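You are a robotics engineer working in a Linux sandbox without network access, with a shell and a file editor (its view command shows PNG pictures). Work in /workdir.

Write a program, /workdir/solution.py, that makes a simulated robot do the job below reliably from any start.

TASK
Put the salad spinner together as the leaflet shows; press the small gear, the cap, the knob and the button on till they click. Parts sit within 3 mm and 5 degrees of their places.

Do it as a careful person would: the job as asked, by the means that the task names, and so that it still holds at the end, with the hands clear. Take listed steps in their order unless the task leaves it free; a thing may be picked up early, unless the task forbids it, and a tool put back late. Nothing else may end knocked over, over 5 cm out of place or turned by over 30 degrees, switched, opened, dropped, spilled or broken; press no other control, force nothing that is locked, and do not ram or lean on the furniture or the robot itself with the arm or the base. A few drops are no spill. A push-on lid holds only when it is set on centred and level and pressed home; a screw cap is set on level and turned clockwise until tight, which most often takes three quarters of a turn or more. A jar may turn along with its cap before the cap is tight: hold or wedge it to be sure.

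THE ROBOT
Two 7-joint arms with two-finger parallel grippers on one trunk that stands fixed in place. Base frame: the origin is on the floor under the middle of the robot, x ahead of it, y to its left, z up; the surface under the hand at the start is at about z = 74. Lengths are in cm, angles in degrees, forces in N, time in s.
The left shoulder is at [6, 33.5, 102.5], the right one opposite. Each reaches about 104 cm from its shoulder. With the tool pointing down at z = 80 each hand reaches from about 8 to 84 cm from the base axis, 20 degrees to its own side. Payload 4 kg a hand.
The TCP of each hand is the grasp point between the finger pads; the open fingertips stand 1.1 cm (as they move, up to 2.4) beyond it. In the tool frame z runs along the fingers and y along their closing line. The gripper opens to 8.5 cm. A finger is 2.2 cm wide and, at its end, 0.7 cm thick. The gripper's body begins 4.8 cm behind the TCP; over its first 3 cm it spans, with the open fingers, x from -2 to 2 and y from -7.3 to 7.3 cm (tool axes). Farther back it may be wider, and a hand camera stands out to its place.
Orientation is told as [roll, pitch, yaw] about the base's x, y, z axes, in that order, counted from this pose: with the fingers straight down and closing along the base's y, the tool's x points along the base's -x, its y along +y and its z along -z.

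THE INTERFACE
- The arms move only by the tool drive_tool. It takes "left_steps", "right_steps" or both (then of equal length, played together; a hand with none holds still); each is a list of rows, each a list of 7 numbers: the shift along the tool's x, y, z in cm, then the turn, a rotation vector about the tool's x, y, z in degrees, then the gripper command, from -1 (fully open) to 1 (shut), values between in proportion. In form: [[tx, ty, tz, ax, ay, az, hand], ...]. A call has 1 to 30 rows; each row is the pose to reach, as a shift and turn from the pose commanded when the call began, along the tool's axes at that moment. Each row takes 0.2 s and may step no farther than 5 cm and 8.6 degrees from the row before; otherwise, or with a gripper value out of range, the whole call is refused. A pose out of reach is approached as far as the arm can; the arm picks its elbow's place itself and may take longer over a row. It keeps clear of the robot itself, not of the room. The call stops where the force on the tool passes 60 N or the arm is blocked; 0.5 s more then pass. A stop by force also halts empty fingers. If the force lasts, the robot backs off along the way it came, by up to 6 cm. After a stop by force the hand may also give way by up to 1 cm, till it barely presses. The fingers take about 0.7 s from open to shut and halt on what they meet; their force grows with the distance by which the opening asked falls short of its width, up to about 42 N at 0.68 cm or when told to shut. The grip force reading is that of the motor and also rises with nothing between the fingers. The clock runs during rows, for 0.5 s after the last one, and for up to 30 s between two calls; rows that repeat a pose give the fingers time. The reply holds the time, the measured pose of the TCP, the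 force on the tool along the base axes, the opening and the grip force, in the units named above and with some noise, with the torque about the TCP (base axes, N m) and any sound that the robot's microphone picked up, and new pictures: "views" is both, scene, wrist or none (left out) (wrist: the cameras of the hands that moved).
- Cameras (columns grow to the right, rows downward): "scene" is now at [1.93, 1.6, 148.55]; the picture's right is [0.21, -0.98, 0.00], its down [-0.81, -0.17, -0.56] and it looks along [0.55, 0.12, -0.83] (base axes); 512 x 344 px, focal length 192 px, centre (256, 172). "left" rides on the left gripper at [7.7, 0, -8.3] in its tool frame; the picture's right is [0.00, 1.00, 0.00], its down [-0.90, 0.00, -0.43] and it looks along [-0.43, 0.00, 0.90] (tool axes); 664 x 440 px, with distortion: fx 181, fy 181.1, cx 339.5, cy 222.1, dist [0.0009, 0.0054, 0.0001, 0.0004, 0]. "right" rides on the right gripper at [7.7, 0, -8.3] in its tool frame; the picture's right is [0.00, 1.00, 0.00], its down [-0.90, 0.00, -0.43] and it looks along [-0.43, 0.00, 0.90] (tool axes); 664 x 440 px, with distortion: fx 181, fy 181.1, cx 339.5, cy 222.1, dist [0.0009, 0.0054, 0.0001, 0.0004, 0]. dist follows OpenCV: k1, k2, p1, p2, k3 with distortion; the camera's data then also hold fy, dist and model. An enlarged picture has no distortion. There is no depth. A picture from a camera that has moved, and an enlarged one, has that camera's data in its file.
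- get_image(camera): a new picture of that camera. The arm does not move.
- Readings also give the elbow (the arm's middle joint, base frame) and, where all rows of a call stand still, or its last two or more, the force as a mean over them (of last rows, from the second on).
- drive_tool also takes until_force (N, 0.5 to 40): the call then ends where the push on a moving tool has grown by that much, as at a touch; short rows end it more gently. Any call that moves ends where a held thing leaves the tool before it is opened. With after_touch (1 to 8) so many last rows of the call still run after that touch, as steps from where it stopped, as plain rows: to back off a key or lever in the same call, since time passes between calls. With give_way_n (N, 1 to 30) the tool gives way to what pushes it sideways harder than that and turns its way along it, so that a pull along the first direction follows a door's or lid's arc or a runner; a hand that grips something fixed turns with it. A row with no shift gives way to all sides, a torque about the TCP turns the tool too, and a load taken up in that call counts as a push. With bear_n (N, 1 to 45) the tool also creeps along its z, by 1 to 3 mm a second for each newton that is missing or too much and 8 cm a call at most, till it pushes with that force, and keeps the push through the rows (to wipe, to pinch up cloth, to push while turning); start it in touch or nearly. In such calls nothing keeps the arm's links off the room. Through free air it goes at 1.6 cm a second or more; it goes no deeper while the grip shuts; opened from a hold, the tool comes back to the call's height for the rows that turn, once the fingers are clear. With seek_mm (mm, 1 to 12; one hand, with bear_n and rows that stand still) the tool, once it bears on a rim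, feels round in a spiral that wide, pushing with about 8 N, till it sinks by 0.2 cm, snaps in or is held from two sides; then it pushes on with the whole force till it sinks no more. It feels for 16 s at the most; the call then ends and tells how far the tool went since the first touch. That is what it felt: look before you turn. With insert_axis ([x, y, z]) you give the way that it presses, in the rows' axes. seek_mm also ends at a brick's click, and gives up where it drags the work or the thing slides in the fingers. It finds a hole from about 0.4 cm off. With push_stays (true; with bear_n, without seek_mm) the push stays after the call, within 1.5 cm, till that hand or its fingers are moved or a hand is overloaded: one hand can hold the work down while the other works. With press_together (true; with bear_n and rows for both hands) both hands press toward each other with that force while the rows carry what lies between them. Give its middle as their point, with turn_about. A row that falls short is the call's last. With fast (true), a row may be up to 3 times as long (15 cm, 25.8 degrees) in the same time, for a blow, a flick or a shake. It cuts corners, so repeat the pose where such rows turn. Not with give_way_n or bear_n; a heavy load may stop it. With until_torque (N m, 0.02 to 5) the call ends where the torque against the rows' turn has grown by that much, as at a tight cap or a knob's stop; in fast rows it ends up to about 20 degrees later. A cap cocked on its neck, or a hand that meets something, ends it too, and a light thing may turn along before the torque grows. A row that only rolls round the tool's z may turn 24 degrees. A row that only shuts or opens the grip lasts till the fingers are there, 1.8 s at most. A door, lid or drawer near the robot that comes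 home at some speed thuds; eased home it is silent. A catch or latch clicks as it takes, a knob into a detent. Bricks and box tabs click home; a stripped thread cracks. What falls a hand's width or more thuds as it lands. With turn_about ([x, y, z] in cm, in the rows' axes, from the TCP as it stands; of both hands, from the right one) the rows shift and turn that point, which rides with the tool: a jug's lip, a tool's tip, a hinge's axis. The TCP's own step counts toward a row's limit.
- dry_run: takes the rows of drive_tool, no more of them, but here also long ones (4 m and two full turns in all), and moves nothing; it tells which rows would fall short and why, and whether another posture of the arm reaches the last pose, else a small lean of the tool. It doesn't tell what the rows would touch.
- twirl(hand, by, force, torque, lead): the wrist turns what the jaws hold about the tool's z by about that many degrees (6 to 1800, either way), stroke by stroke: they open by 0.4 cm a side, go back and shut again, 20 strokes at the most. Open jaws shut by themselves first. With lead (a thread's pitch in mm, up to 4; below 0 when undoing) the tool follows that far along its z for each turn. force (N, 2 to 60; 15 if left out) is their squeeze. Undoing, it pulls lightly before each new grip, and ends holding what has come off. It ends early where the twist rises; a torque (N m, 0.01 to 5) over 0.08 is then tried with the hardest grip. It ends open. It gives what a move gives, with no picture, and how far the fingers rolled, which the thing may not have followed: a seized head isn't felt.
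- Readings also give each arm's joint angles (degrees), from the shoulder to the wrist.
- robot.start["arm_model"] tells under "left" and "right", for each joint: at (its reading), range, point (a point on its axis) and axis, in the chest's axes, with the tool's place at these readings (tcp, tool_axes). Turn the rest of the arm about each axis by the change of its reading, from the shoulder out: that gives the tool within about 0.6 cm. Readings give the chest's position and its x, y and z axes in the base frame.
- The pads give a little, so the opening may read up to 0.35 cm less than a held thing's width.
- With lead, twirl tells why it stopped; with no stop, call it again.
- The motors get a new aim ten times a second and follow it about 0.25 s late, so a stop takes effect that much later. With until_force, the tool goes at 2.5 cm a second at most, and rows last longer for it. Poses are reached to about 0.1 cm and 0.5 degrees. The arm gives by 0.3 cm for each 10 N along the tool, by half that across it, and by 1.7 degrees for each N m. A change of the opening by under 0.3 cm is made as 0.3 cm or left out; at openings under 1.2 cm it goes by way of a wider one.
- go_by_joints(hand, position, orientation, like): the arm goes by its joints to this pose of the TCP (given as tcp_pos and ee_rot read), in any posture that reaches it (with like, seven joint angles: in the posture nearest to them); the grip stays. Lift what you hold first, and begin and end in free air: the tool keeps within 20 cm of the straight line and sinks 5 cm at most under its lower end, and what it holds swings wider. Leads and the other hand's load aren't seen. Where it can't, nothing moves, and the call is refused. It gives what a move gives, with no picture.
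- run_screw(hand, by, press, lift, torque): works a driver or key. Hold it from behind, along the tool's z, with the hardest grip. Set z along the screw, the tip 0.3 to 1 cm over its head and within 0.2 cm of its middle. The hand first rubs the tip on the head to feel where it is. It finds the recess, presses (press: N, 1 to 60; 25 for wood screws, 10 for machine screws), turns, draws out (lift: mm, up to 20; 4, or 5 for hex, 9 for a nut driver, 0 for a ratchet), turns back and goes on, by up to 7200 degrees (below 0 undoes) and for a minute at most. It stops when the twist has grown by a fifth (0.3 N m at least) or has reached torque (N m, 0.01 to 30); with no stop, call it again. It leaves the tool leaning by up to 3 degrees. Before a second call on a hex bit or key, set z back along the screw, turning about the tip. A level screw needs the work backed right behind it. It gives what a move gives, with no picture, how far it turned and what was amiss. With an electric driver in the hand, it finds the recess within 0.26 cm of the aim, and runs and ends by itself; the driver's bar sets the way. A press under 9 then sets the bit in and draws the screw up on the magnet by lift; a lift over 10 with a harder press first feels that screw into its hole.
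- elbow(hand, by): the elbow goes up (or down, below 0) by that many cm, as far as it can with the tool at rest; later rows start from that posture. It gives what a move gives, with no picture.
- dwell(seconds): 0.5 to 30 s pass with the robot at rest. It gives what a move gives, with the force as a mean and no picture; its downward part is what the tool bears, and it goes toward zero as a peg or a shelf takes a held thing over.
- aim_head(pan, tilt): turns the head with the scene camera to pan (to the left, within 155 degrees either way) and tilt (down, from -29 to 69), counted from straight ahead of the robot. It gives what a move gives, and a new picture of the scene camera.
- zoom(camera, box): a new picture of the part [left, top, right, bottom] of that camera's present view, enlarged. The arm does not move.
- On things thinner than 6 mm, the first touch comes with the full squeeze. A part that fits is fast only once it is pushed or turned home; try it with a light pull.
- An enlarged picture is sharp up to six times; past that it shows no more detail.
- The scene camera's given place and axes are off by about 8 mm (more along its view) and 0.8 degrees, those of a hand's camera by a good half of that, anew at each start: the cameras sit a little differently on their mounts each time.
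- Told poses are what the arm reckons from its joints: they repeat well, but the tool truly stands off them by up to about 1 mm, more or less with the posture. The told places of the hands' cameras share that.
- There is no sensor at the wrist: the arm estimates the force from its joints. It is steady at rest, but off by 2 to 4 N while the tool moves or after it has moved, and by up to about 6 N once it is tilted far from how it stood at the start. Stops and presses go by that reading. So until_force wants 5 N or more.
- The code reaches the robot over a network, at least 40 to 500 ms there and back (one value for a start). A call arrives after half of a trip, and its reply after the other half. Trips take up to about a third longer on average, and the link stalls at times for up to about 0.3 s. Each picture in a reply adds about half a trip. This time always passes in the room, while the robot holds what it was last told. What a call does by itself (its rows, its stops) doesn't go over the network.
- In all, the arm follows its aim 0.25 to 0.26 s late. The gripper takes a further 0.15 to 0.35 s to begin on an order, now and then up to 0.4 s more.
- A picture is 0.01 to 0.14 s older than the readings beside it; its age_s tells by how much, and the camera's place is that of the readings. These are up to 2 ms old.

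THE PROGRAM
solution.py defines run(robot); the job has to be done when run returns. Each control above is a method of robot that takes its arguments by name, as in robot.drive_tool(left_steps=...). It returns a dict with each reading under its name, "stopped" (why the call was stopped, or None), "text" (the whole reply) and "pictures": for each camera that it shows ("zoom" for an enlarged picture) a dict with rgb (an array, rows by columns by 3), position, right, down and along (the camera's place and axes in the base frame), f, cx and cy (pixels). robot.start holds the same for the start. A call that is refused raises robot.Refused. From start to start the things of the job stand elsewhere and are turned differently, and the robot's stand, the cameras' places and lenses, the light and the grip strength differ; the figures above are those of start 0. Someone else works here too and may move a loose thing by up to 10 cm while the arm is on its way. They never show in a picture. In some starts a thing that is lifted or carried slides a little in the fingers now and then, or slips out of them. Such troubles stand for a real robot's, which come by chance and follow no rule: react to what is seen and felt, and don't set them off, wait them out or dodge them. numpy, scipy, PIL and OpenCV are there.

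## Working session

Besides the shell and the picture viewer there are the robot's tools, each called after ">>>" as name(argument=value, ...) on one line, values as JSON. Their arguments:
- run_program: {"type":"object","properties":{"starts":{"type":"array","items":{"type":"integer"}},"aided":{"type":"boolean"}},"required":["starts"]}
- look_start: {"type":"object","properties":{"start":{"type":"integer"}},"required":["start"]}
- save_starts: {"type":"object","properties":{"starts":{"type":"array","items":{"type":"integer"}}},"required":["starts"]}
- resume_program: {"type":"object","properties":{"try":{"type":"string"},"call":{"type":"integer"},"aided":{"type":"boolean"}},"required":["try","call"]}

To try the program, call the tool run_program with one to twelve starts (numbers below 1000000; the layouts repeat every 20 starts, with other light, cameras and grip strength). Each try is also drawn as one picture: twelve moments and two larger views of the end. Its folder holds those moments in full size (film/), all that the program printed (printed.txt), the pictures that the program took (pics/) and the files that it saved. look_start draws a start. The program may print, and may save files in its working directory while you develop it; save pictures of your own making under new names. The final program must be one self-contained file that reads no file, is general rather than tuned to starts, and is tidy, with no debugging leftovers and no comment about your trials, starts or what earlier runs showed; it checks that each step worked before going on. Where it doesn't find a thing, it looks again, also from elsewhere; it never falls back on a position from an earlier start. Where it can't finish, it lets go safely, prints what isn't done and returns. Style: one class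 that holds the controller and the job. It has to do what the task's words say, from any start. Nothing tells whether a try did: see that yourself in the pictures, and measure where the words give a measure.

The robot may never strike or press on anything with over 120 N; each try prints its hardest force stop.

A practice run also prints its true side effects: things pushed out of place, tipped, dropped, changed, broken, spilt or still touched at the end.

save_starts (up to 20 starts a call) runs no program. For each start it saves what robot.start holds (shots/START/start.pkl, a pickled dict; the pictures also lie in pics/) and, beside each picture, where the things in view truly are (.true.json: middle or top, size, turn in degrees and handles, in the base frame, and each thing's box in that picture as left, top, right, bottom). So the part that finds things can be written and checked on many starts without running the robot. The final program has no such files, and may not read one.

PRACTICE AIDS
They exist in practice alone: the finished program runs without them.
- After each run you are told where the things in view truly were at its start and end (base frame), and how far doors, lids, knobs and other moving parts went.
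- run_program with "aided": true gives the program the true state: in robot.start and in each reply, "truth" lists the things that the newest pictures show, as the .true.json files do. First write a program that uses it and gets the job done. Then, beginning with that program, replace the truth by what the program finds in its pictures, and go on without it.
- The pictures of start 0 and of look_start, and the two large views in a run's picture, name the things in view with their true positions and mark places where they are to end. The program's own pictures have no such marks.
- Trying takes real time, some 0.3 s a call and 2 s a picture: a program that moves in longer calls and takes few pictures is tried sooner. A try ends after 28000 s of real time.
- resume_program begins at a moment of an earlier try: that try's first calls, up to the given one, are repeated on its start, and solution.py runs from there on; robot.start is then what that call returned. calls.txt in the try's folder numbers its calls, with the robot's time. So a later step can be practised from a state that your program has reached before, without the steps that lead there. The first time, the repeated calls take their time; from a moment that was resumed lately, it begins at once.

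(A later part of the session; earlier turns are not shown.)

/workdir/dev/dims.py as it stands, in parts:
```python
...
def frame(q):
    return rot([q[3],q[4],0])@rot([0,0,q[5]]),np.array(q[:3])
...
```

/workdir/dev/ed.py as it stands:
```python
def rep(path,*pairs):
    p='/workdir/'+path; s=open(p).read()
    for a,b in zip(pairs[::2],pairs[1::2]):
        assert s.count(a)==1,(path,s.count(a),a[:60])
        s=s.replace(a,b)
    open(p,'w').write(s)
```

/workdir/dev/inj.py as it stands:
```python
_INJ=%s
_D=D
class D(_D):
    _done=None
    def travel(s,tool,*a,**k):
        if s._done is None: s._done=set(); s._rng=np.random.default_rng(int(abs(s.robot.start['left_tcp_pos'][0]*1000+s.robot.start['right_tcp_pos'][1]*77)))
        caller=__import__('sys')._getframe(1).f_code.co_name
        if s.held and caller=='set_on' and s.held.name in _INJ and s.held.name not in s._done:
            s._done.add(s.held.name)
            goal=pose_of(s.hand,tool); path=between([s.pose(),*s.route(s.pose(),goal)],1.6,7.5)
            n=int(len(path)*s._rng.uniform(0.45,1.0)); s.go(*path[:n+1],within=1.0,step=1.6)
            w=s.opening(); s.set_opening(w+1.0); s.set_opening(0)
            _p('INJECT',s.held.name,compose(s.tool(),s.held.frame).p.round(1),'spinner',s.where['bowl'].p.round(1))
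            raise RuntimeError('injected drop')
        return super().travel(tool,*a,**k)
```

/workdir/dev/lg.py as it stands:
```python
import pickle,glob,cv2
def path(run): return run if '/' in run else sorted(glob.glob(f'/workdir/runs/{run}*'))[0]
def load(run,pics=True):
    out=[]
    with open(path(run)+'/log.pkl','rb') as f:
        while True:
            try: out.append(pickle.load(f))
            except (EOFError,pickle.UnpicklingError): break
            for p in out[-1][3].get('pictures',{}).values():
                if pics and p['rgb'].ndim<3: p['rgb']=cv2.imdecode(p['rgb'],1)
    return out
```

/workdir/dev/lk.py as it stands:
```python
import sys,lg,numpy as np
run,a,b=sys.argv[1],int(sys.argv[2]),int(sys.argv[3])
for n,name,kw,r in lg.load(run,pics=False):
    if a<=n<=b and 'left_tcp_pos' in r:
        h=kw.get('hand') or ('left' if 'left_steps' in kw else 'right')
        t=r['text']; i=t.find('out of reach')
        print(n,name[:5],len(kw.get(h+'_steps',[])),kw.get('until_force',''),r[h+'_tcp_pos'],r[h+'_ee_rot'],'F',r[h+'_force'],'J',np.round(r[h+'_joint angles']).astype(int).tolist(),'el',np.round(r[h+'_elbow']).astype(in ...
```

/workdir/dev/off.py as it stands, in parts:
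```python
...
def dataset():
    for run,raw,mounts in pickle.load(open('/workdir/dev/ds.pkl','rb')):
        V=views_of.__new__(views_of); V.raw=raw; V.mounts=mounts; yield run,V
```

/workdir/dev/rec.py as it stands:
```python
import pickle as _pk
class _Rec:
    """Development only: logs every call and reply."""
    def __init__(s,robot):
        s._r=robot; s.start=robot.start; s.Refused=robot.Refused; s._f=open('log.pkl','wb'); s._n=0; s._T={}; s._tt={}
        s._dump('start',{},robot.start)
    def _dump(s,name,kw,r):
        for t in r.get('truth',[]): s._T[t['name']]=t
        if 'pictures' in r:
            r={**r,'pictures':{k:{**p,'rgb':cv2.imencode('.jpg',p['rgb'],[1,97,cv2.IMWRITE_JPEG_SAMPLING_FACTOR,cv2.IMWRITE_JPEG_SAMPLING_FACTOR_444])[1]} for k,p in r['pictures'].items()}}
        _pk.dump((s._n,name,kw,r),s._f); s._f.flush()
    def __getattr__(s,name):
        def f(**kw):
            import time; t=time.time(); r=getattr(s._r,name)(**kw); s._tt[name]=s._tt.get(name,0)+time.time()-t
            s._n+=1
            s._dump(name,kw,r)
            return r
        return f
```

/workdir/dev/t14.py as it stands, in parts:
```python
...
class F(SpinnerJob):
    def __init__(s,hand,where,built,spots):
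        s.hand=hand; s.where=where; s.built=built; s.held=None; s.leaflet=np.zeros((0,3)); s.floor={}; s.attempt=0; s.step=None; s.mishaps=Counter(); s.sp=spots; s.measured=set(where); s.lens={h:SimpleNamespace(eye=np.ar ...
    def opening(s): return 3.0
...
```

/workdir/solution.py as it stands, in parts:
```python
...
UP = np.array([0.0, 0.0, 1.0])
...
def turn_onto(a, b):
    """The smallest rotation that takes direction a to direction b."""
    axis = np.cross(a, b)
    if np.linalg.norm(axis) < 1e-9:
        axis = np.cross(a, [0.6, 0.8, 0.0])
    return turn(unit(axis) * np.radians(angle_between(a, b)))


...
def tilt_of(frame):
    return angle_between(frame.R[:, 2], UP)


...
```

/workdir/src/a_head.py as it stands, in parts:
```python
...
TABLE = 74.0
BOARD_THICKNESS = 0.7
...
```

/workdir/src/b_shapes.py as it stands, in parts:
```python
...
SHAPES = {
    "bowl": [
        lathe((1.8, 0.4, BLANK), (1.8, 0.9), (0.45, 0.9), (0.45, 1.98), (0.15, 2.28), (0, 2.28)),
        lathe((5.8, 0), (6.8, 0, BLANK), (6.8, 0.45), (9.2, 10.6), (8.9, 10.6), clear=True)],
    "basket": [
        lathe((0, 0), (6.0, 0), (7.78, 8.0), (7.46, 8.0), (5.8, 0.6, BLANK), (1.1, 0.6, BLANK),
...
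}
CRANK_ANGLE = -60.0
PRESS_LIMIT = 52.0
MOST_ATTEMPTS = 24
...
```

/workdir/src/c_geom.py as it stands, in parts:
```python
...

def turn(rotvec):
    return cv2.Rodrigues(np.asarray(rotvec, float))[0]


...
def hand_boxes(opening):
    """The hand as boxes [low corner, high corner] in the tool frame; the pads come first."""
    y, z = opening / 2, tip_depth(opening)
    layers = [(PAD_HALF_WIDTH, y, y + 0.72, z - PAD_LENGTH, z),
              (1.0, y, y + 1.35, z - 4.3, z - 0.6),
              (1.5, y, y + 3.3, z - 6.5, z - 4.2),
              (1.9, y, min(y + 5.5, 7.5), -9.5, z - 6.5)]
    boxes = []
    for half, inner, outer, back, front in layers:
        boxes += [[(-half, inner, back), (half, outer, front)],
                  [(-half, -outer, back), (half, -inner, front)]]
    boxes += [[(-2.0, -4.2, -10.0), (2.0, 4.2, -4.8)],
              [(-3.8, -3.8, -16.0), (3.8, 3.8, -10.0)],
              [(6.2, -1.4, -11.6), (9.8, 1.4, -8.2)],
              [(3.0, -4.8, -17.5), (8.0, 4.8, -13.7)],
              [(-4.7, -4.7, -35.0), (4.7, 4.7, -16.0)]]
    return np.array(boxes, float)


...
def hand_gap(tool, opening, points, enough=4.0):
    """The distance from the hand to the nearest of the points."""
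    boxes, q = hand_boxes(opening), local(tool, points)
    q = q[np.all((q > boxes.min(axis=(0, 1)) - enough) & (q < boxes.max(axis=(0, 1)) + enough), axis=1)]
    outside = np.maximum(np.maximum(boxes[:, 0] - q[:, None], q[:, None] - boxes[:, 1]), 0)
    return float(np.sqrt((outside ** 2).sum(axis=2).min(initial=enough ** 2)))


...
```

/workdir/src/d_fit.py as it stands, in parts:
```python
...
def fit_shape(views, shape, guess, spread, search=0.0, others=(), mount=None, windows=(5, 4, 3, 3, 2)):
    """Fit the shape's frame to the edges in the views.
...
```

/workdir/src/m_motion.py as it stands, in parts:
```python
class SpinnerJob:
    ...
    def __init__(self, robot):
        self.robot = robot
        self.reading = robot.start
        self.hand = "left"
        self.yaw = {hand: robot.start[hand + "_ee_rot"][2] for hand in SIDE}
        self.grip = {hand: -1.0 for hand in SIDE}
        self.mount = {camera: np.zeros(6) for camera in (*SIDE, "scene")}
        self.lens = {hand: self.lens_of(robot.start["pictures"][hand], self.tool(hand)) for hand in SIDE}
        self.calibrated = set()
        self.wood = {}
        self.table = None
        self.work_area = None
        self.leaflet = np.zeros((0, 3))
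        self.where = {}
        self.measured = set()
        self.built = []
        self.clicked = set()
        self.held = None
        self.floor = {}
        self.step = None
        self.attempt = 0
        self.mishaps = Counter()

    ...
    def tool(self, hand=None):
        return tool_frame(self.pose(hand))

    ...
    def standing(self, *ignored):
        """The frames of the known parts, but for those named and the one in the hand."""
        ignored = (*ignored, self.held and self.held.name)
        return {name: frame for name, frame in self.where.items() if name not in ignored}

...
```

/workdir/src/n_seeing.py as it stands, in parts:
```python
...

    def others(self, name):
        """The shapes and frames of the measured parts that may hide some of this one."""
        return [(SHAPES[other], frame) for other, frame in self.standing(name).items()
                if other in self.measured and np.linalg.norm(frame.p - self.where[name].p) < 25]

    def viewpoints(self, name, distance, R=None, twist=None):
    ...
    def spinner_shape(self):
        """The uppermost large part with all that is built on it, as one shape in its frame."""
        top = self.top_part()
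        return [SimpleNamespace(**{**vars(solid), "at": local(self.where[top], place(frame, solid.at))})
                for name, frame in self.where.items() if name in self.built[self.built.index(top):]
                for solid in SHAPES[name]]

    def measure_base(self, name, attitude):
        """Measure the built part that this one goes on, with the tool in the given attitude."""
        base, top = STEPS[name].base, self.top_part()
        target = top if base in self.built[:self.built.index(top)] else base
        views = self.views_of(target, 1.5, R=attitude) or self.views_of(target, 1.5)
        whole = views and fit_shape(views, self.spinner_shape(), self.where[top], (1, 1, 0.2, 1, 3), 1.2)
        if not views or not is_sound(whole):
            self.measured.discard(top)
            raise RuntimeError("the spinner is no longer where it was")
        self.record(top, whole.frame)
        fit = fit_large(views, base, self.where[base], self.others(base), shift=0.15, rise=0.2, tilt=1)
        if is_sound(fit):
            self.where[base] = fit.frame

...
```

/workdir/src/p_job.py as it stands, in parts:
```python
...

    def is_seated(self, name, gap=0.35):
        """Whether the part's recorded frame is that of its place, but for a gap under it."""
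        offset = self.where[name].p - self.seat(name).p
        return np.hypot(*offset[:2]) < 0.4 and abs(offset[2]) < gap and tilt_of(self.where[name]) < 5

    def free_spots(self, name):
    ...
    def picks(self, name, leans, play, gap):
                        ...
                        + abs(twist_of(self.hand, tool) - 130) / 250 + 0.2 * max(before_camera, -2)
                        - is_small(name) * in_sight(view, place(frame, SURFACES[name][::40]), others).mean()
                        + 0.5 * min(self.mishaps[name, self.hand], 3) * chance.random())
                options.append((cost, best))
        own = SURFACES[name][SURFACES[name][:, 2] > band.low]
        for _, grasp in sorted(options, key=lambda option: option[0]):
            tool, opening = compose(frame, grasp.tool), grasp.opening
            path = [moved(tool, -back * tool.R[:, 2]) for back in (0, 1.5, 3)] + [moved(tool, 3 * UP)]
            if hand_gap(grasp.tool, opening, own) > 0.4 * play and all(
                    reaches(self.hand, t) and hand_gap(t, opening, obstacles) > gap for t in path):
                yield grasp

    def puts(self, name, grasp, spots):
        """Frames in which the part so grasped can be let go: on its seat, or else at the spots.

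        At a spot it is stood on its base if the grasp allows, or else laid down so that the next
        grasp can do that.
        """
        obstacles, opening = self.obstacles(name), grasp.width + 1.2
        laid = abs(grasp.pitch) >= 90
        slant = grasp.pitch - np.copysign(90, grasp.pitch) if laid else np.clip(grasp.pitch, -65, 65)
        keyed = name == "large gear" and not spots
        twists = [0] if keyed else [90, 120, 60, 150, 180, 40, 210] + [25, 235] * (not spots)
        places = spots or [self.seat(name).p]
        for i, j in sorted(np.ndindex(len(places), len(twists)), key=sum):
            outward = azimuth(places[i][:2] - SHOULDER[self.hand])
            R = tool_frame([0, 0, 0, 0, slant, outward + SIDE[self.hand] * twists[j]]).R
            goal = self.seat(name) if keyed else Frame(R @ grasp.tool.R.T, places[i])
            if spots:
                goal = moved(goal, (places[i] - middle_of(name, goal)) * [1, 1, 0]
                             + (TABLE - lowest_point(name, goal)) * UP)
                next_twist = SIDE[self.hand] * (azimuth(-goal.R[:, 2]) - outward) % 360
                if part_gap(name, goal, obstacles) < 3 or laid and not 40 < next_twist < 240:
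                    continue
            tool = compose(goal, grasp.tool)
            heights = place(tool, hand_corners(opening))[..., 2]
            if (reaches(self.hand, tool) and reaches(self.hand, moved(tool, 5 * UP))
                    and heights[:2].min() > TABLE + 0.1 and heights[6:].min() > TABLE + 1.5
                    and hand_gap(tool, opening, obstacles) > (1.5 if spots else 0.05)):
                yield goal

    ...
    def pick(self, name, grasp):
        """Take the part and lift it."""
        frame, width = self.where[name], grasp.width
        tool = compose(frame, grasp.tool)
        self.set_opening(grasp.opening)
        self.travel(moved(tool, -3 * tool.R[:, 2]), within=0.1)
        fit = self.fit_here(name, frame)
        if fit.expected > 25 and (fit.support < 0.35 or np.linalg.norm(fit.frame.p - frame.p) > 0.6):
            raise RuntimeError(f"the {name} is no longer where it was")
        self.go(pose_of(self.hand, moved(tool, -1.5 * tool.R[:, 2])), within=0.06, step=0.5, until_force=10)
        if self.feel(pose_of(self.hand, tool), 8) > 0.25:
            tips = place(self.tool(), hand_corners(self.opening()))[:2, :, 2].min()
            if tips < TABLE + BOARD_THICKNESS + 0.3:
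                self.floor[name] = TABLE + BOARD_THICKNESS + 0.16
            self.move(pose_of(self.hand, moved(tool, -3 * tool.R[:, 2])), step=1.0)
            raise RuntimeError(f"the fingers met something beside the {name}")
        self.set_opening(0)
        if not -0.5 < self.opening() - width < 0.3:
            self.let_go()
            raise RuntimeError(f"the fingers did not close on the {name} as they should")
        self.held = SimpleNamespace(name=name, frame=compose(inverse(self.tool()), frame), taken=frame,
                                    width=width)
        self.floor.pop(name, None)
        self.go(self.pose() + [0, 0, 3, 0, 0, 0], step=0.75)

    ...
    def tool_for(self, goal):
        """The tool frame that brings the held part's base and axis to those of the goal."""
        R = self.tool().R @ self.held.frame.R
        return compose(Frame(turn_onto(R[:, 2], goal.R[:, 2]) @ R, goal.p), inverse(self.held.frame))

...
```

```bash
cd /workdir; cat > /tmp/e1.py <<'EOF'
import sys; sys.path.insert(0,'/workdir/dev')
from ed import rep
rep('src/c_geom.py','''              [(-3.8, -3.8, -16.0), (3.8, 3.8, -10.0)],
''','''              [(-5.3, -2.6, -16.0), (5.3, 2.6, -8.2)],
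              [(-4.5, -4.5, -16.0), (4.5, 4.5, -8.2)],
''','''def turn(rotvec):''','''def angle_apart(a, b):
    """The angle by which one frame is turned against another."""
    return np.degrees(Rotation.from_matrix(a.R.T @ b.R).magnitude())


def turn(rotvec):''')
rep('src/m_motion.py','''        self.floor = {}
''','''        self.floor = {}
        self.bumps = []
''')
rep('src/p_job.py','''            if hand_gap(grasp.tool, opening, own) > 0.4 * play and all(
''','''            bumped = any(np.linalg.norm(tool.p - bump.p) < 0.6 and angle_apart(tool, bump) < 20
                         for bump in self.bumps)
            if not bumped and hand_gap(grasp.tool, opening, own) > 0.4 * play and all(
''','''            if tips < TABLE + BOARD_THICKNESS + 0.3:
                self.floor[name] = TABLE + BOARD_THICKNESS + 0.16
''','''            if tips < TABLE + BOARD_THICKNESS + 0.3 and name not in self.floor:
                self.floor[name] = TABLE + BOARD_THICKNESS + 0.16
            else:
                self.bumps.append(tool)
''')
rep('src/n_seeing.py','''        whole = views and fit_shape(views, self.spinner_shape(), self.where[top], (1, 1, 0.2, 1, 3), 1.2)
''','''        whole = views and fit_shape(views, self.spinner_shape(), self.where[top], (1, 1, 0.2, 1, 3), 1.2,
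                                    self.others(*self.built))
''','''    def others(self, name):
        """The shapes and frames of the measured parts that may hide some of this one."""
        return [(SHAPES[other], frame) for other, frame in self.standing(name).items()
                if other in self.measured and np.linalg.norm(frame.p - self.where[name].p) < 25]
''','''    def others(self, *names):
        """The shapes and frames of the measured parts that may hide some of these."""
        return [(SHAPES[other], frame) for other, frame in self.standing(*names).items()
                if other in self.measured and np.linalg.norm(frame.p - self.where[names[0]].p) < 25]
''')
rep('dev/t14.py','s.floor={};','s.floor={}; s.bumps=[];')
EOF
python3 /tmp/e1.py; cd dev; timeout 500 python3 t14.py; cat t15.py
```

```text
cap 180 0 ['NONE'] 1s
button 180 0 ['p145 h1.10 sl35>t90', 'p90 h1.50 sl0>t90', 'p90 h1.50 sl0>t90', 'p90 h1.50 sl0>t90'] 1s
knob 180 0 ['p145 h1.45 sl35>t90', 'p90 h1.50 sl0>t90', 'p90 h1.50 sl0>t90', 'p90 h1.50 sl0>t90'] 1s
small gear 180 0 ['p145 h0.80 sl35>t90', 'p85 h0.85 sl14>t20', 'p0 h0.95 sl0>seat'] 0s
small gear 99 0 ['p85 h0.85 sl14>t20', 'p0 h0.95 sl0>seat'] 0s
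small gear 99 90 ['p85 h0.85 sl14>t20', 'p0 h0.95 sl0>seat'] 0s
small gear 99 180 ['p85 h0.85 sl14>t20', 'p0 h0.95 sl0>seat'] 0s
small gear 99 270 ['p75 h0.85 sl24>t10', 'p0 h0.95 sl0>seat'] 0s
cap 90 0 ['p55 h0.60 sl35>t0', 'p0 h1.10 sl0>seat'] 0s
cap 90 90 ['p55 h0.60 sl35>t0', 'p0 h1.10 sl0>seat'] 0s
cap 90 180 ['p-90 h1.10 sl0>t90', 'p55 h0.60 sl35>t0', 'p0 h1.10 sl0>seat'] 0s
cap 90 270 ['p55 h0.60 sl35>t0', 'p0 h1.10 sl0>seat'] 0s
button 90 0 ['p55 h1.20 sl35>t0', 'p12 h0.80 sl12>seat'] 0s
button 90 90 ['p55 h1.20 sl35>t0', 'p12 h0.80 sl12>seat'] 0s
button 90 180 ['p-90 h1.50 sl0>t90', 'p55 h1.20 sl35>t0', 'p12 h0.80 sl12>seat'] 0s
button 90 270 ['p55 h1.20 sl35>t0', 'p12 h0.80 sl12>seat'] 0s
knob 90 0 ['p55 h1.50 sl35>t0', 'p0 h1.50 sl0>seat'] 0s
knob 90 90 ['p55 h1.50 sl35>t0', 'p0 h1.50 sl0>seat'] 0s
knob 90 180 ['p-90 h1.50 sl0>t90', 'p55 h1.50 sl35>t0', 'p0 h1.50 sl0>seat'] 0s
knob 90 270 ['p55 h1.50 sl35>t0', 'p0 h1.50 sl0>seat'] 0s
exec(open('t14.py').read().split("if __name__")[0])
W=stack(47.7,-7.6,180); W['cap']=upright(42.66,-7.66,86.8)
p=np.array([26.25,-34.75,74.95]); ax=unit(np.array([27.83,-34.2,75.39])-p)
W['knob']=Frame(turn_onto(UP,ax),p)
W['button']=lie('button',26.7,-30.55,90,-177)
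for name in ('knob','button'):
  for hand in SIDE:
    j=F(hand,W,list(W)[:6],[(42,-28),(48,-30),(36,-20),(50,-40)]); t=time.time()
    try:
        g,goal,seat=j.choose(name); T=compose(W[name],g.tool)
        print(name,hand,g[1:],pose_of(hand,T).round(1),'tips',place(T,[0,0,tip_depth(g.width)]).round(2),'gap',hand_gap(T,g.opening,j.obstacles(name)),tilt_of(goal),time.time()-t)
    except RuntimeError as e: print(name,hand,e,time.time()-t)
  del W[name]
```

```bash
cd /workdir; sed -i 's/heights\[6:\].min() > TABLE + 1.5/heights[6:].min() > TABLE + 0.35/' src/p_job.py; cd dev; timeout 500 python3 t14.py; timeout 60 python3 t15.py
```

```text
cap 180 0 ['p155 h0.60 sl25>t90', 'p85 h1.10 sl5>t20', 'p0 h1.10 sl0>seat'] 0s
button 180 0 ['p155 h1.25 sl25>t90', 'p85 h1.50 sl5>t20', 'p12 h0.80 sl12>seat'] 0s
knob 180 0 ['p155 h1.50 sl25>t90', 'p65 h1.50 sl25>t0', 'p0 h1.50 sl0>seat'] 0s
small gear 180 0 ['p155 h0.80 sl25>t90', 'p85 h0.85 sl14>t20', 'p0 h0.95 sl0>seat'] 0s
small gear 99 0 ['p85 h0.85 sl14>t20', 'p0 h0.95 sl0>seat'] 0s
small gear 99 90 ['p85 h0.85 sl14>t20', 'p0 h0.95 sl0>seat'] 0s
small gear 99 180 ['p85 h0.85 sl14>t20', 'p0 h0.95 sl0>seat'] 0s
small gear 99 270 ['p75 h0.85 sl24>t10', 'p0 h0.95 sl0>seat'] 0s
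cap 90 0 ['p65 h1.05 sl25>t0', 'p0 h1.10 sl0>seat'] 0s
cap 90 90 ['p65 h1.05 sl25>t0', 'p0 h1.10 sl0>seat'] 0s
cap 90 180 ['p85 h1.10 sl5>t20', 'p0 h1.10 sl0>seat'] 0s
cap 90 270 ['p65 h1.05 sl25>t0', 'p0 h1.10 sl0>seat'] 0s
button 90 0 ['p65 h1.50 sl25>t0', 'p12 h0.80 sl12>seat'] 0s
button 90 90 ['p65 h1.50 sl25>t0', 'p12 h0.80 sl12>seat'] 0s
button 90 180 ['p85 h1.50 sl5>t20', 'p12 h0.80 sl12>seat'] 0s
button 90 270 ['p65 h1.50 sl25>t0', 'p12 h0.80 sl12>seat'] 0s
knob 90 0 ['p65 h1.50 sl25>t0', 'p0 h1.50 sl0>seat'] 0s
knob 90 90 ['p65 h1.50 sl25>t0', 'p0 h1.50 sl0>seat'] 0s
knob 90 180 ['p85 h1.50 sl5>t20', 'p0 h1.50 sl0>seat'] 0s
knob 90 270 ['p65 h1.50 sl25>t0', 'p0 h1.50 sl0>seat'] 0s
knob left (90, 3.4, 4.6, 0.7166666666666667) [ 27.1 -33.5  77.2 -20.4  43.1  94.9] tips [ 28.03 -34.99  75.55] gap 2.0245405268617893 90.0 0.5870833396911621
knob right (65, 2.1, 3.3, np.float64(0.65)) [  29.4  -33.6   77.9   -0.   -10.3 -160.8] tips [ 29.   -33.79  75.46] gap 0.35126934399288967 0.0 0.4746980667114258
button left (90, 2.0, 3.2, 1.5) [ 26.6 -30.6  76.8   0.    0.    3. ] tips [ 26.55 -30.56  74.3 ] gap 4.0 90.0 0.08246469497680664
button right (-115, 2.0, 3.2, np.float64(1.35)) [  27.8  -30.5   77.    -0.   -25.  -177. ] tips [ 26.8  -30.54  74.71] gap 4.0 90.0 0.08522963523864746
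```

```bash
cd /workdir/dev; cat > t29.py <<'EOF'
import lg,glob,numpy as np,re
for run in sorted(glob.glob('/workdir/runs/01[4-9]_*')):
    T={}; out=[]; last=None
    tr=open(run+'/trace.txt').read(); steps=[(int(m[1]),m[2]) for m in re.finditer(r'^(\d+) . (?:STEP|press) (\w+)',tr,re.M)]
    for n,name,kw,r in lg.load(run,pics=False):
        for t in r.get('truth',[]): T[t['name']]=t
        if r.get('truth') and 'large gear' in T and abs(T['large gear']['centre'][2]-86.1)<.15 and T['large gear'] in r['truth'] and T['spinner lid'] in r['truth']:
            k=[k for k in T['large gear'] if 'turn' in k or 'yaw' in k][0]
            d=round((T['spinner lid'][k]-T['large gear'][k])%360)
            if last is None or abs(d-last)>1: out.append(f"{n}{[s for m,s in steps if m<=n][-1][:3]}:{d}"); last=d
    print(run[-12:],' '.join(out))
EOF
timeout 400 python3 t29.py
```

```text
014_start104 221lar:60
014_start106 224lar:60
014_start110 320lar:59
014_start111 295lar:60
015_start101 246lar:59
015_start102 286lar:60
015_start105 
015_start107 256lar:60
015_start108 314lar:60
015_start111 253lar:60
015_start113 246lar:60
015_start119 321lar:60
016_start103 267lar:61
016_start105 268lar:60
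016_start109 282lar:60
016_start112 239lar:53
016_start114 242lar:60
016_start116 239lar:60
016_start117 257lar:60
016_start119 265lar:60
017_start100 281lar:56
017_start103 270lar:60
017_start115 260lar:59
017_start118 336lar:60
018_start300 400lar:60
018_start301 554lar:59 839but:57
018_start302 309lar:60
018_start304 392lar:59
019_start305 357lar:60
019_start306 380lar:60 597kno:62
019_start307 
019_start308 
```

```bash
cd /workdir; for r in 016_start112 017_start100; do grep -E "fit_large lid|large gear|base sound" runs/$r/trace.txt | grep -v survey | cut -c1-170 | tail -22 | head -16; echo; done
```

```text
159 r fit_large lid [47.01 12.38 83.88] t0.2 y79 sup 0.85 753/876 st0.01 err [ 0.01 -0.02  0.03] T0 
175 r   base sound True 0.79 717/888 [47.04 12.43 83.9 ]
175 r   base sound True 0.61 41/60 [47.   12.4  75.13]
212 r STEP large gear t 382.6
217 r fit_large large gear [ 37.5  -27.56  74.71] t0.4 y3 sup 0.84 160/191 st0.03 err [ 0.09 -0.06  0.06] T0 
218 r plan large gear seat pick [  37.  -28.   78.    0.    0. -132.] put [  48.   17.   88.    0.    0. -116.] tips [0.   0.   0.95] p0 h0.80 o1.2 0.7s 1 dry
223 r   base sound True 0.84 789/918 [47.02 12.35 83.84]
223 r fit_large lid [47.02 12.35 83.84] t0.1 y79 sup 0.86 753/859 st0.03 err [ 0.02 -0.06 -0.01] T0 
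223 r   base sound True 0.86 753/859 [47.02 12.35 83.84]
227 r here large gear [ 37.48 -27.54  74.74] t0.3 y3 sup 0.82 98/119 st0.00 err [ 0.07 -0.04  0.09] T0 d [ 0.01 -0.03 -0.04] w 3.89
233 r held large gear [47.98 17.23 90.03] t1.0 y25 sup 0.69 73/106 st0.00 err [-0.02 -0.05 -0.02] T0 d [-0.07  0.12  0.05] w 2.6
246 r fit_large large gear [48.01 17.35 85.01] t0.3 y26 sup 0.80 155/191 st0.03 err [ 0.1  -0.05  0.06] T0 
246 r seated? large gear [0.05 0.1  0.07] tilt 0.3
257 r   base sound True 0.58 431/657 [47.03 12.39 83.82]
257 r fit_large large gear [48.02 17.34 84.94] t0.6 y26 sup 0.75 149/191 st0.03 err [ 0.11 -0.06 -0.01] T0 
257 r   base sound True 0.75 149/191 [48.02 17.34 84.94]

194 r fit_large lid [56.8   6.76 83.84] t0.2 y98 sup 0.88 645/728 st0.01 err [-0.1  -0.14 -0.01] T0 
215 r   base sound True 0.87 770/878 [56.82  6.77 83.82]
215 r   base sound True 0.65 48/69 [56.9   6.77 75.01]
249 r STEP large gear t 495.1
254 r fit_large large gear [ 46.38 -28.62  74.74] t0.3 y-119 sup 0.80 156/192 st0.00 err [-0.12 -0.11  0.09] T0 
260 r plan large gear seat pick [  46.  -29.   78.    0.   -0. -149.] put [56. 12. 88.  0.  0.  8.] tips [0.   0.   0.95] p0 h0.80 o1.2 0.9s 1 dry
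264 r   base sound True 0.85 830/976 [56.91  6.9  83.83]
264 r fit_large lid [56.91  6.9  83.84] t0.1 y98 sup 0.89 821/917 st0.01 err [-0.09 -0.1  -0.01] T0 
264 r   base sound True 0.89 821/917 [56.91  6.9  83.84]
268 r here large gear [ 46.44 -28.62  74.75] t0.1 y-119 sup 0.84 105/124 st0.00 err [-0.06 -0.12  0.1 ] T0 d [ 0.05  0.04 -0.01] w 3.87
275 r held large gear [56.08 11.77 90.07] t0.1 y41 sup 0.78 68/87 st0.00 err [-0.02 -0.12  0.02] T0 d [ 0.17 -0.05  0.1 ] w 2.6
288 r fit_large large gear [56.23 11.77 84.96] t0.4 y42 sup 0.78 163/192 st0.01 err [-0.07 -0.13  0.01] T0 
288 r seated? large gear [ 0.01 -0.08  0.03] tilt 0.4
304 r   base sound True 0.78 616/789 [56.91  6.86 83.86]
304 r fit_large large gear [56.21 11.77 84.98] t0.1 y42 sup 0.80 156/192 st0.00 err [-0.09 -0.13  0.03] T0 
304 r   base sound True 0.80 156/192 [56.21 11.77 84.98]
```

```bash
cd /workdir; cat > /tmp/e1.py <<'EOF'
import sys; sys.path.insert(0,'/workdir/dev')
from ed import rep
rep('src/b_shapes.py','CRANK_ANGLE = -60.0\n','CRANK, CRANK_ANGLE = "large gear", -60.0\n')
rep('src/p_job.py','''    def is_seated(self, name, gap=0.35):
        """Whether the part's recorded frame is that of its place, but for a gap under it."""
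        offset = self.where[name].p - self.seat(name).p
        return np.hypot(*offset[:2]) < 0.4 and abs(offset[2]) < gap and tilt_of(self.where[name]) < 5
''','''    def is_seated(self, name):
        """Whether the part's recorded frame is that of its place, pressed home or not."""
        frame, seat = self.where[name], self.seat(name)
        offset, angle = frame.p - seat.p, angle_apart(frame, seat) if name == CRANK else tilt_of(frame)
        return np.hypot(*offset[:2]) < 0.4 and abs(offset[2]) < 0.35 and angle < 5
''','keyed = name == "large gear" and not spots','keyed = name == CRANK and not spots',
'''        """The tool frame that brings the held part's base and axis to those of the goal."""
        R = self.tool().R @ self.held.frame.R
''','''        """The tool frame that brings the held part to the goal; only the crank's spin matters."""
        R = goal.R if self.held.name == CRANK else self.tool().R @ self.held.frame.R
''')
EOF
python3 /tmp/e1.py; python3 - <<'EOF'
s=open('/workdir/dev/inj.py').read()
open('/workdir/dev/inj_m.py','w').write(s%"('lid','small gear','large gear','knob')")
EOF
dev/build.sh rec.py dbg.py inj_m.py; python3 -c "
import importlib.util,numpy as np
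src=open('/workdir/solution.py').read().split('import pickle as _pk')[0]; exec(src)
print(turn_onto(UP,UP).round(3))"
```

```text
[[1. 0. 0.]
 [0. 1. 0.]
 [0. 0. 1.]]
```

>>> run_program(starts=[307,308,300,302,309,310], aided=true)

```text
start 307: the program ran to its end; ended at 550 s after 220 calls; force stops 0; side effects: none; picture: runs/022_start307/film.png
truly, at the start (base frame, cm): spinner bowl middle [50.8, 10.3, 79.3], turned 175.0 degrees; spinner basket middle [28.4, 25.4, 79.7], turned -109.0 degrees; basket cover middle [51.9, 38.2, 74.7], turned -85.0 degrees; spinner lid middle [50.2, -13.6, 75.9], turned -94.0 degrees; large gear middle [33.6, -24.0, 75.8], turned -14.0 degrees; small gear middle [22.2, -7.9, 75.4], turned -34.0 degrees; gear cap middle [23.7, -24.7, 75.4], turned 104.0 degrees; crank knob middle [35.6, 1.3, 75.0], turned -110.0 degrees; brake button middle [26.1, -1.7, 75.0], turned 179.0 degrees; spinner leaflet middle [72.9, 3.6, 87.3], turned -91.0 degrees; prep board middle [29.5, -16.5, 74.3], turned -90.0 degrees
truly, at the end (base frame, cm): spinner bowl middle [53.7, 26.0, 82.2], turned 171.0 degrees; spinner basket middle [54.1, 28.2, 81.9], turned 176.0 degrees; basket cover middle [54.9, 32.3, 82.1], turned 175.0 degrees; spinner lid middle [50.3, 9.3, 75.9], turned -117.0 degrees; large gear middle [33.6, -24.0, 75.8], turned -14.0 degrees; small gear middle [22.2, -7.9, 75.4], turned -34.0 degrees; gear cap middle [23.7, -24.7, 75.4], turned 104.0 degrees; crank knob middle [35.6, 1.3, 75.0], turned -110.0 degrees; brake button middle [26.1, -1.7, 75.0], turned 179.0 degrees; checked tea towel middle [61.7, 63.5, 76.4], its own corners [[65.4, 58.4, 74.1], [49.6, 65.2, 74.1], [54.3, 56.8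, 74.1], [80.3, 69.9, 74.1]], 17% lying open
Trying again: injected drop
Trying again: the lid is not on its seat
Trying again: there is no way to take the lid
Trying again: there is no way to take the lid
Trying again: there is no way to take the lid
Trying again: there is no way to take the lid
Not done: lid, small gear, large gear, cap, knob, button

start 308: the program ran to its end; ended at 2071 s after 843 calls; force stops 0; side effects: none; picture: runs/022_start308/film.png
truly, at the start (base frame, cm): spinner bowl middle [60.0, 1.2, 79.3], turned -102.0 degrees; spinner basket middle [36.5, 18.4, 79.7], turned 111.0 degrees; basket cover middle [56.6, 24.3, 74.7], turned -93.0 degrees; spinner lid middle [60.6, -22.9, 75.9], turned -88.0 degrees; large gear middle [42.4, -34.1, 75.8], turned 150.0 degrees; small gear middle [37.2, -11.3, 75.1], turned 136.0 degrees; gear cap middle [40.7, -18.1, 75.4], turned 29.0 degrees; crank knob middle [33.6, -15.0, 75.7], turned -21.0 degrees; brake button middle [38.4, -23.0, 75.8], turned -63.0 degrees; prep board middle [39.6, -26.5, 74.3], turned -90.0 degrees; spinner leaflet middle [82.5, 0.0, 87.3], turned -90.0 degrees
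truly, at the end (base frame, cm): spinner bowl middle [60.2, 1.2, 79.3], turned -102.0 degrees; spinner basket middle [60.2, 1.2, 80.7], turned 65.0 degrees; basket cover middle [60.2, 1.2, 83.8], turned -156.0 degrees; spinner lid middle [60.2, 1.2, 85.8], turned 81.0 degrees; large gear middle [61.0, 6.1, 86.1], turned 21.0 degrees; small gear middle [60.2, 1.2, 86.0], turned -7.0 degrees; gear cap middle [61.0, 6.1, 87.6], turned 110.0 degrees; crank knob middle [63.4, 7.1, 87.5], turned -179.0 degrees; brake button middle [59.3, -4.2, 86.1], turned -53.0 degrees; checked tea towel middle [71.7, 53.5, 76.4], its own corners [[75.3, 48.5, 74.1], [59.6, 55.3, 74.1], [64.2, 46.8, 74.1], [90.3, 60.0, 74.1]], 17% lying open; prep board middle [39.6, -26.5, 74.3], turned -90.0 degrees
Trying again: the bowl was not found
Trying again: injected drop
Trying again: injected drop
Trying again: the small gear is no longer where it was
Trying again: injected drop
Trying again: injected drop
Trying again: the knob was not found
The salad spinner is assembled.

start 300: the program ran to its end; ended at 789 s after 328 calls; force stops 0; side effects: none; picture: runs/022_start300/film.png
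truly, at the start (base frame, cm): spinner bowl middle [56.9, 6.9, 79.3], turned -91.0 degrees; spinner basket middle [45.2, 40.2, 79.7], turned 58.0 degrees; basket cover middle [65.5, 30.0, 74.7], turned 0.0 degrees; spinner lid middle [64.3, -14.0, 75.9], turned -90.0 degrees; large gear middle [46.5, -28.5, 75.8], turned -119.0 degrees; small gear middle [45.3, -6.9, 75.7], turned 121.0 degrees; gear cap middle [39.1, -8.4, 75.1], turned -161.0 degrees; crank knob middle [42.9, -14.3, 75.7], turned -33.0 degrees; brake button middle [37.3, -29.6, 75.1], turned 107.0 degrees; prep board middle [45.4, -18.3, 74.3], turned -95.0 degrees
truly, at the end (base frame, cm): spinner bowl middle [56.9, 6.9, 79.3], turned -91.0 degrees; spinner basket middle [56.9, 6.9, 80.7], turned -16.0 degrees; basket cover middle [56.9, 6.9, 83.8], turned -58.0 degrees; spinner lid middle [56.9, 6.9, 85.8], turned -18.0 degrees; large gear middle [46.5, -28.5, 75.8], turned -119.0 degrees; small gear middle [48.2, 5.4, 75.1], turned -50.0 degrees; gear cap middle [39.1, -8.4, 75.1], turned -161.0 degrees; crank knob middle [43.1, -14.4, 75.7], turned -37.0 degrees; brake button middle [37.3, -29.6, 75.1], turned 107.0 degrees; checked tea towel middle [76.7, 63.5, 76.4], its own corners [[80.3, 58.5, 74.1], [64.6, 65.3, 74.1], [69.2, 56.8, 74.1], [95.3, 70.0, 74.1]], 17% lying open
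Trying again: injected drop
Trying again: there is no way to take the lid
Trying again: injected drop
Trying again: there is no way to take the small gear
Trying again: there is no way to take the small gear
Trying again: there is no way to take the small gear
Trying again: there is no way to take the small gear
Not done: small gear, large gear, cap, knob, button

start 302: the program ran to its end; ended at 1936 s after 787 calls; force stops 0; side effects: none; picture: runs/022_start302/film.png
truly, at the start (base frame, cm): spinner bowl middle [55.3, 12.8, 79.3], turned -98.0 degrees; spinner basket middle [40.2, 35.7, 79.7], turned -74.0 degrees; basket cover middle [60.5, 39.6, 74.7], turned -180.0 degrees; spinner lid middle [65.7, -17.4, 75.9], turned -94.0 degrees; large gear middle [39.8, -23.4, 75.8], turned 147.0 degrees; small gear middle [40.2, -8.0, 75.7], turned 50.0 degrees; gear cap middle [33.5, -15.2, 75.2], turned -155.0 degrees; crank knob middle [50.9, -2.2, 75.0], turned -146.0 degrees; brake button middle [42.5, -13.8, 75.8], turned -98.0 degrees; prep board middle [40.6, -17.9, 74.3], turned -87.0 degrees
truly, at the end (base frame, cm): spinner bowl middle [53.8, 13.3, 79.3], turned -87.0 degrees; spinner basket middle [53.7, 13.2, 80.7], turned -126.0 degrees; basket cover middle [53.6, 13.2, 83.8], turned 128.0 degrees; spinner lid middle [45.9, 27.2, 81.0], turned -160.0 degrees; large gear middle [39.8, -23.4, 75.8], turned 147.0 degrees; small gear middle [60.0, 38.7, 75.0], turned 119.0 degrees; gear cap middle [33.5, -15.2, 75.2], turned -155.0 degrees; crank knob middle [41.0, -3.7, 75.0], turned -128.0 degrees; brake button middle [42.5, -13.8, 75.8], turned -98.0 degrees; checked tea towel middle [71.7, 63.5, 76.4], its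 own corners [[75.4, 58.4, 74.1], [59.6, 65.2, 74.1], [64.3, 56.8, 74.1], [90.3, 69.9, 74.1]], 17% lying open
Trying again: injected drop
Trying again: injected drop
Trying again: a move was stopped: stopped in row 9 (left hand): the held thing left the tool; the commanded pose is now the measured one
Trying again: the small gear slipped out
Trying again: the spinner is no longer where it was
Trying again: the lid was not found
Trying again: the lid was not found
Trying again: the lid was not found
Trying again: the lid was not found
Not done: small gear, large gear, cap, knob, button

start 309: the program ran to its end; ended at 1730 s after 821 calls; force stops 0; side effects: none; picture: runs/022_start309/film.png
truly, at the start (base frame, cm): spinner bowl middle [49.5, 12.8, 79.3], turned -88.0 degrees; spinner basket middle [34.8, 38.0, 79.7], turned 86.0 degrees; basket cover middle [52.9, 35.1, 74.7], turned -179.0 degrees; spinner lid middle [55.2, -15.1, 75.9], turned -85.0 degrees; large gear middle [34.4, -22.5, 75.8], turned -170.0 degrees; small gear middle [39.7, -3.0, 75.0], turned -89.0 degrees; gear cap middle [35.7, -15.2, 75.4], turned 171.0 degrees; crank knob middle [41.2, -12.0, 75.4], turned 63.0 degrees; brake button middle [30.8, -5.9, 75.8], turned -176.0 degrees; spinner leaflet middle [77.6, 18.1, 87.3], turned -92.0 degrees; prep board middle [34.2, -18.1, 74.3], turned -87.0 degrees
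truly, at the end (base frame, cm): spinner bowl middle [49.5, 12.7, 79.3], turned -88.0 degrees; spinner basket middle [49.6, 12.7, 80.7], turned 15.0 degrees; basket cover middle [49.7, 12.6, 83.8], turned 109.0 degrees; spinner lid middle [49.6, 12.7, 85.8], turned 107.0 degrees; large gear middle [48.1, 17.6, 86.1], turned 46.0 degrees; small gear middle [49.6, 12.7, 86.0], turned -66.0 degrees; gear cap middle [48.1, 17.5, 87.6], turned 177.0 degrees; crank knob middle [50.0, 19.5, 87.5], turned 166.0 degrees; brake button middle [51.1, 7.5, 86.1], turned 158.0 degrees; checked tea towel middle [66.7, 63.5, 76.4], its own corners [[70.3, 58.5, 74.1], [54.6, 65.3, 74.1], [59.2, 56.8, 74.1], [85.3, 70.0, 74.1]], 17% lying open
Trying again: injected drop
Trying again: injected drop
Trying again: a move was stopped: stopped in row 5 (right hand): the held thing left the tool; the commanded pose is now the measured one
Trying again: injected drop
Trying again: a move was stopped: stopped in row 1 (right hand): the held thing left the tool; the commanded pose is now the measured one
Trying again: a move was stopped: stopped in row 10 (right hand): the held thing left the tool; the commanded pose is now the measured one
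Trying again: a move was stopped: stopped in row 17 (right hand): the held thing left the tool; the commanded pose is now the measured one
The salad spinner is assembled.

start 310: the program ran to its end; ended at 1776 s after 758 calls; force stops 0; side effects: none; picture: runs/022_start310/film.png
truly, at the start (base frame, cm): spinner bowl middle [58.7, 12.2, 79.3], turned -93.0 degrees; spinner basket middle [48.3, 34.6, 79.7], turned 84.0 degrees; basket cover middle [67.3, 36.6, 74.7], turned -84.0 degrees; spinner lid middle [64.5, -10.8, 75.9], turned -84.0 degrees; large gear middle [47.0, -27.4, 75.8], turned -64.0 degrees; small gear middle [36.0, -20.6, 75.1], turned 53.0 degrees; gear cap middle [40.8, -4.8, 75.4], turned 116.0 degrees; crank knob middle [38.0, -15.4, 75.5], turned 172.0 degrees; brake button middle [46.3, -2.4, 75.0], turned -8.0 degrees; prep board middle [44.9, -17.0, 74.3], turned -97.0 degrees
truly, at the end (base frame, cm): spinner bowl middle [58.8, 12.2, 79.3], turned -94.0 degrees; spinner basket middle [58.9, 12.2, 80.7], turned 17.0 degrees; basket cover middle [58.9, 12.1, 83.8], turned -151.0 degrees; spinner lid middle [58.8, 12.2, 85.8], turned 91.0 degrees; large gear middle [58.8, 17.2, 86.1], turned 30.0 degrees; small gear middle [58.9, 12.2, 86.0], turned 75.0 degrees; gear cap middle [58.8, 17.2, 87.6], turned 113.0 degrees; crank knob middle [61.1, 18.6, 87.5], turned 30.0 degrees; brake button middle [58.9, 6.7, 86.1], turned -104.0 degrees; checked tea towel middle [76.7, 63.5, 76.4], its own corners [[80.4, 58.4, 74.1], [64.6, 65.2, 74.1], [69.3, 56.8, 74.1], [95.3, 69.9, 74.1]], 17% lying open
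Trying again: injected drop
Trying again: there is no way to take the lid
Trying again: injected drop
Trying again: injected drop
Trying again: injected drop
The salad spinner is assembled.
```

```bash
cd /workdir; awk '/INJECT lid/{f=1} f' runs/022_start307/trace.txt | grep -v ends | cut -c1-180 | head -26; cd dev; python3 lk.py 022_start307 175 200 | cut -c1-190
```

```text
139 l INJECT lid [50.7  3.4 88.8] spinner [50.8 10.4 74. ]
139 l MISHAP RuntimeError: injected drop @ ['bring', 'bring', 'set_on', 'travel'] [15.4, 46.0, -46.6, 73.6, 33.0, 73.8, 48.3]
143 l STEP lid t 338.8
149 l fit_large lid [50.87  4.84 83.02] t11.8 y99 sup 0.14 131/780 st0.00 err [ 2.08 11.9   9.03] T0 
149 l search_pose lid [48.61 -7.42 73.95] t0.2 y0 sup 0.82 261/313 st0.01 err [ 0.01 -0.01 -0.  ] T0 
149 l fit_large lid [48.61 -7.42 73.95] t0.2 y-111 sup 0.82 326/397 st0.00 err [ 0.01 -0.01  0.  ] T0 
149 l fit_large lid [48.61 -7.37 76.8 ] t178.6 y-30 sup 0.59 107/159 st0.01 err [ 0.06  0.03 -1.05] T0 
150 l plan lid seat pick [ 47. -12.  78.  -0.   0.  69.] put [48.  6. 88.  0.  0. 63.] tips [5.   0.   1.35] p0 h1.50 o1.2 2.6s 1 dry
155 l   base sound True 0.84 301/343 [50.8  10.19 83.08]
155 l fit_large cover [50.8  10.19 83.08] t0.1 y-73 sup 0.88 295/327 st0.01 err [-0.   -0.01 -0.02] T0 
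155 l   base sound True 0.88 295/327 [50.8  10.19 83.08]
160 l here lid [48.63 -7.38 73.92] t0.0 y-111 sup 0.87 262/301 st0.00 err [ 0.03  0.02 -0.03] T0 d [-0.04 -0.01  0.03] w 2.4
163 l feel left 0.10 F [0.8, -2.1, 1.5] 
168 l held lid [50.8  10.06 87.6 ] t5.9 y-117 sup 0.86 219/256 st0.00 err [ 0.    0.03 -0.06] T6 d [ 0.17 -0.02  0.52] w 1.2
169 l   spinner 0.00/0 [0. 0. 0.]
173 l feel left 0.08 F [2.9, -2.5, 0.8] 
180 l fit_large lid [51.98 11.61 83.58] t5.6 y16 sup 0.14 161/821 st0.01 err [1.52 2.22 9.62] T0 
180 l search_pose lid [50.71  9.66 74.02] t9.4 y-0 sup 0.46 137/262 st0.02 err [0.1  0.43 0.04] T0 
180 l fit_large lid [50.27  9.28 73.98] t0.4 y-118 sup 0.83 228/272 st0.01 err [-0.02 -0.02  0.03] T0 
180 l fit_large lid [50.16  9.6  77.69] t168.8 y149 sup 0.54 93/160 st0.03 err [ 0.24  0.25 -0.12] T0 
180 l MISHAP RuntimeError: the lid is not on its seat @ ['bring', 'bring'] [-0.9, 44.9, -39.9, 54.8, 26.8, 88.2, 52.1]
182 l STEP lid t 427.1
187 r fit_large lid [50.22  9.21 73.99] t0.1 y-117 sup 0.90 392/433 st0.01 err [-0.08 -0.09  0.04] T0 
189 r MISHAP RuntimeError: there is no way to take the lid @ ['bring', 'bring', 'choose', 'choose'] [19.6, 52.2, -48.5, 57.1, 36.5, 83.8, 77.2]
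191 r STEP lid t 459.0
197 l fit_large lid [50.31  9.3  73.97] t0.0 y-117 sup 0.90 265/291 st0.00 err [ 0.01 -0.    0.02] T0 
175 drive 4  [48.19, 5.28, 90.31] [-0.2, -5.7, 62.4] F [0.1, -2.2, -0.7] J [11, 43, -46, 85, 38, 69, 53] el [34, 28, 134]  
176 drive 3  [48.23, 5.29, 90.26] [0.2, -5.5, 62.4] F [0.6, -2.6, 0.1] J [11, 43, -46, 85, 37, 70, 53] el [34, 28, 134]  
177 drive 10  [34.79, 9.18, 97.38] [-0.3, -0.4, 97.6] F [4.0, -3.6, 2.4] J [3, 20, -48, 104, 17, 64, 25] el [20, 33, 142]  
179 drive 11  [62.01, 17.61, 100.77] [0.2, 0.0, 97.3] F [2.1, -0.3, 0.6] J [-1, 45, -40, 55, 27, 88, 52] el [35, 34, 133]  
181 drive 9  [42.5, 23.23, 107.98] [-0.4, 0.2, 97.3] F [4.3, -0.6, 1.0] J [-24, 14, -49, 89, 11, 81, 56] el [15, 38, 143]  
182 go_by 0  [42.98, 59.07, 103.97] [-0.2, 0.0, 125.0] F [1.6, -1.2, 0.4] J [-60, 24, -38, 82, 15, 78, 77] el [14, 48, 141]  
183 drive 18  [49.28, -7.13, 104.06] [0.2, 0.0, -10.9] F [-0.1, -3.1, -0.9] J [0, 40, -62, 70, 34, 89, 112] el [32, -34, 135]  
184 drive 16 14 [49.27, -7.03, 88.09] [0.1, 0.0, -10.9] F [0.5, -3.4, 2.3] J [0, 49, -57, 87, 43, 67, 104] el [37, -34, 131]  
186 drive 10  [40.85, 17.75, 91.0] [-0.5, 0.2, -11.0] F [1.3, -1.2, -0.3] J [37, 58, -52, 56, 42, 83, 91] el [35, -13, 126]  
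188 drive 9  [53.0, 4.51, 94.74] [0.1, 0.1, -44.0] F [0.1, -1.2, 0.0] J [20, 52, -48, 57, 36, 84, 77] el [37, -23, 129]  
190 drive 12  [35.55, -9.62, 107.96] [0.4, -0.2, -43.9] F [-0.7, -1.0, -0.2] J [-8, 18, -62, 89, 16, 82, 81] el [18, -36, 143]  
191 go_by 0  [43.05, -59.04, 103.99] [-0.1, -0.1, -125.0] F [0.4, -2.8, 0.4] J [-60, 25, -38, 81, 15, 79, 77] el [14, -48, 141]  
192 drive 13  [49.49, 22.46, 104.01] [0.2, 0.0, 131.3] F [1.2, -2.3, 2.1] J [-14, 25, -43, 82, 17, 79, 20] el [23, 38, 141]  
193 drive 2 14 [49.57, 22.5, 102.34] [0.2, -0.1, 131.2] F [2.9, -2.0, 3.3] J [-14, 26, -42, 84, 17, 76, 20] el [23, 38, 140]  
195 drive 10  [36.59, 0.08, 102.27] [-0.5, 0.2, 131.3] F [1.5, -1.0, -0.8] J [18, 26, -45, 85, 19, 76, -16] el [24, 28, 140]  
196 drive 15 14 [36.55, 0.08, 88.16] [0.1, -0.1, 131.3] F [3.2, -1.5, 1.8] J [22, 35, -38, 99, 26, 55, -22] el [29, 25, 137]  
198 drive 12  [56.2, 23.82, 94.61] [0.2, 0.6, 70.1] F [-0.2, -3.2, 1.5] J [-20, 44, -57, 80, 36, 75, 72] el [33, 43, 133]  
200 drive 9  [43.16, 26.12, 107.93] [-0.2, -0.4, 70.3] F [2.8, -0.6, 1.8] J [-39, 21, -69, 89, 20, 84, 78] el [17, 43, 142]  
```

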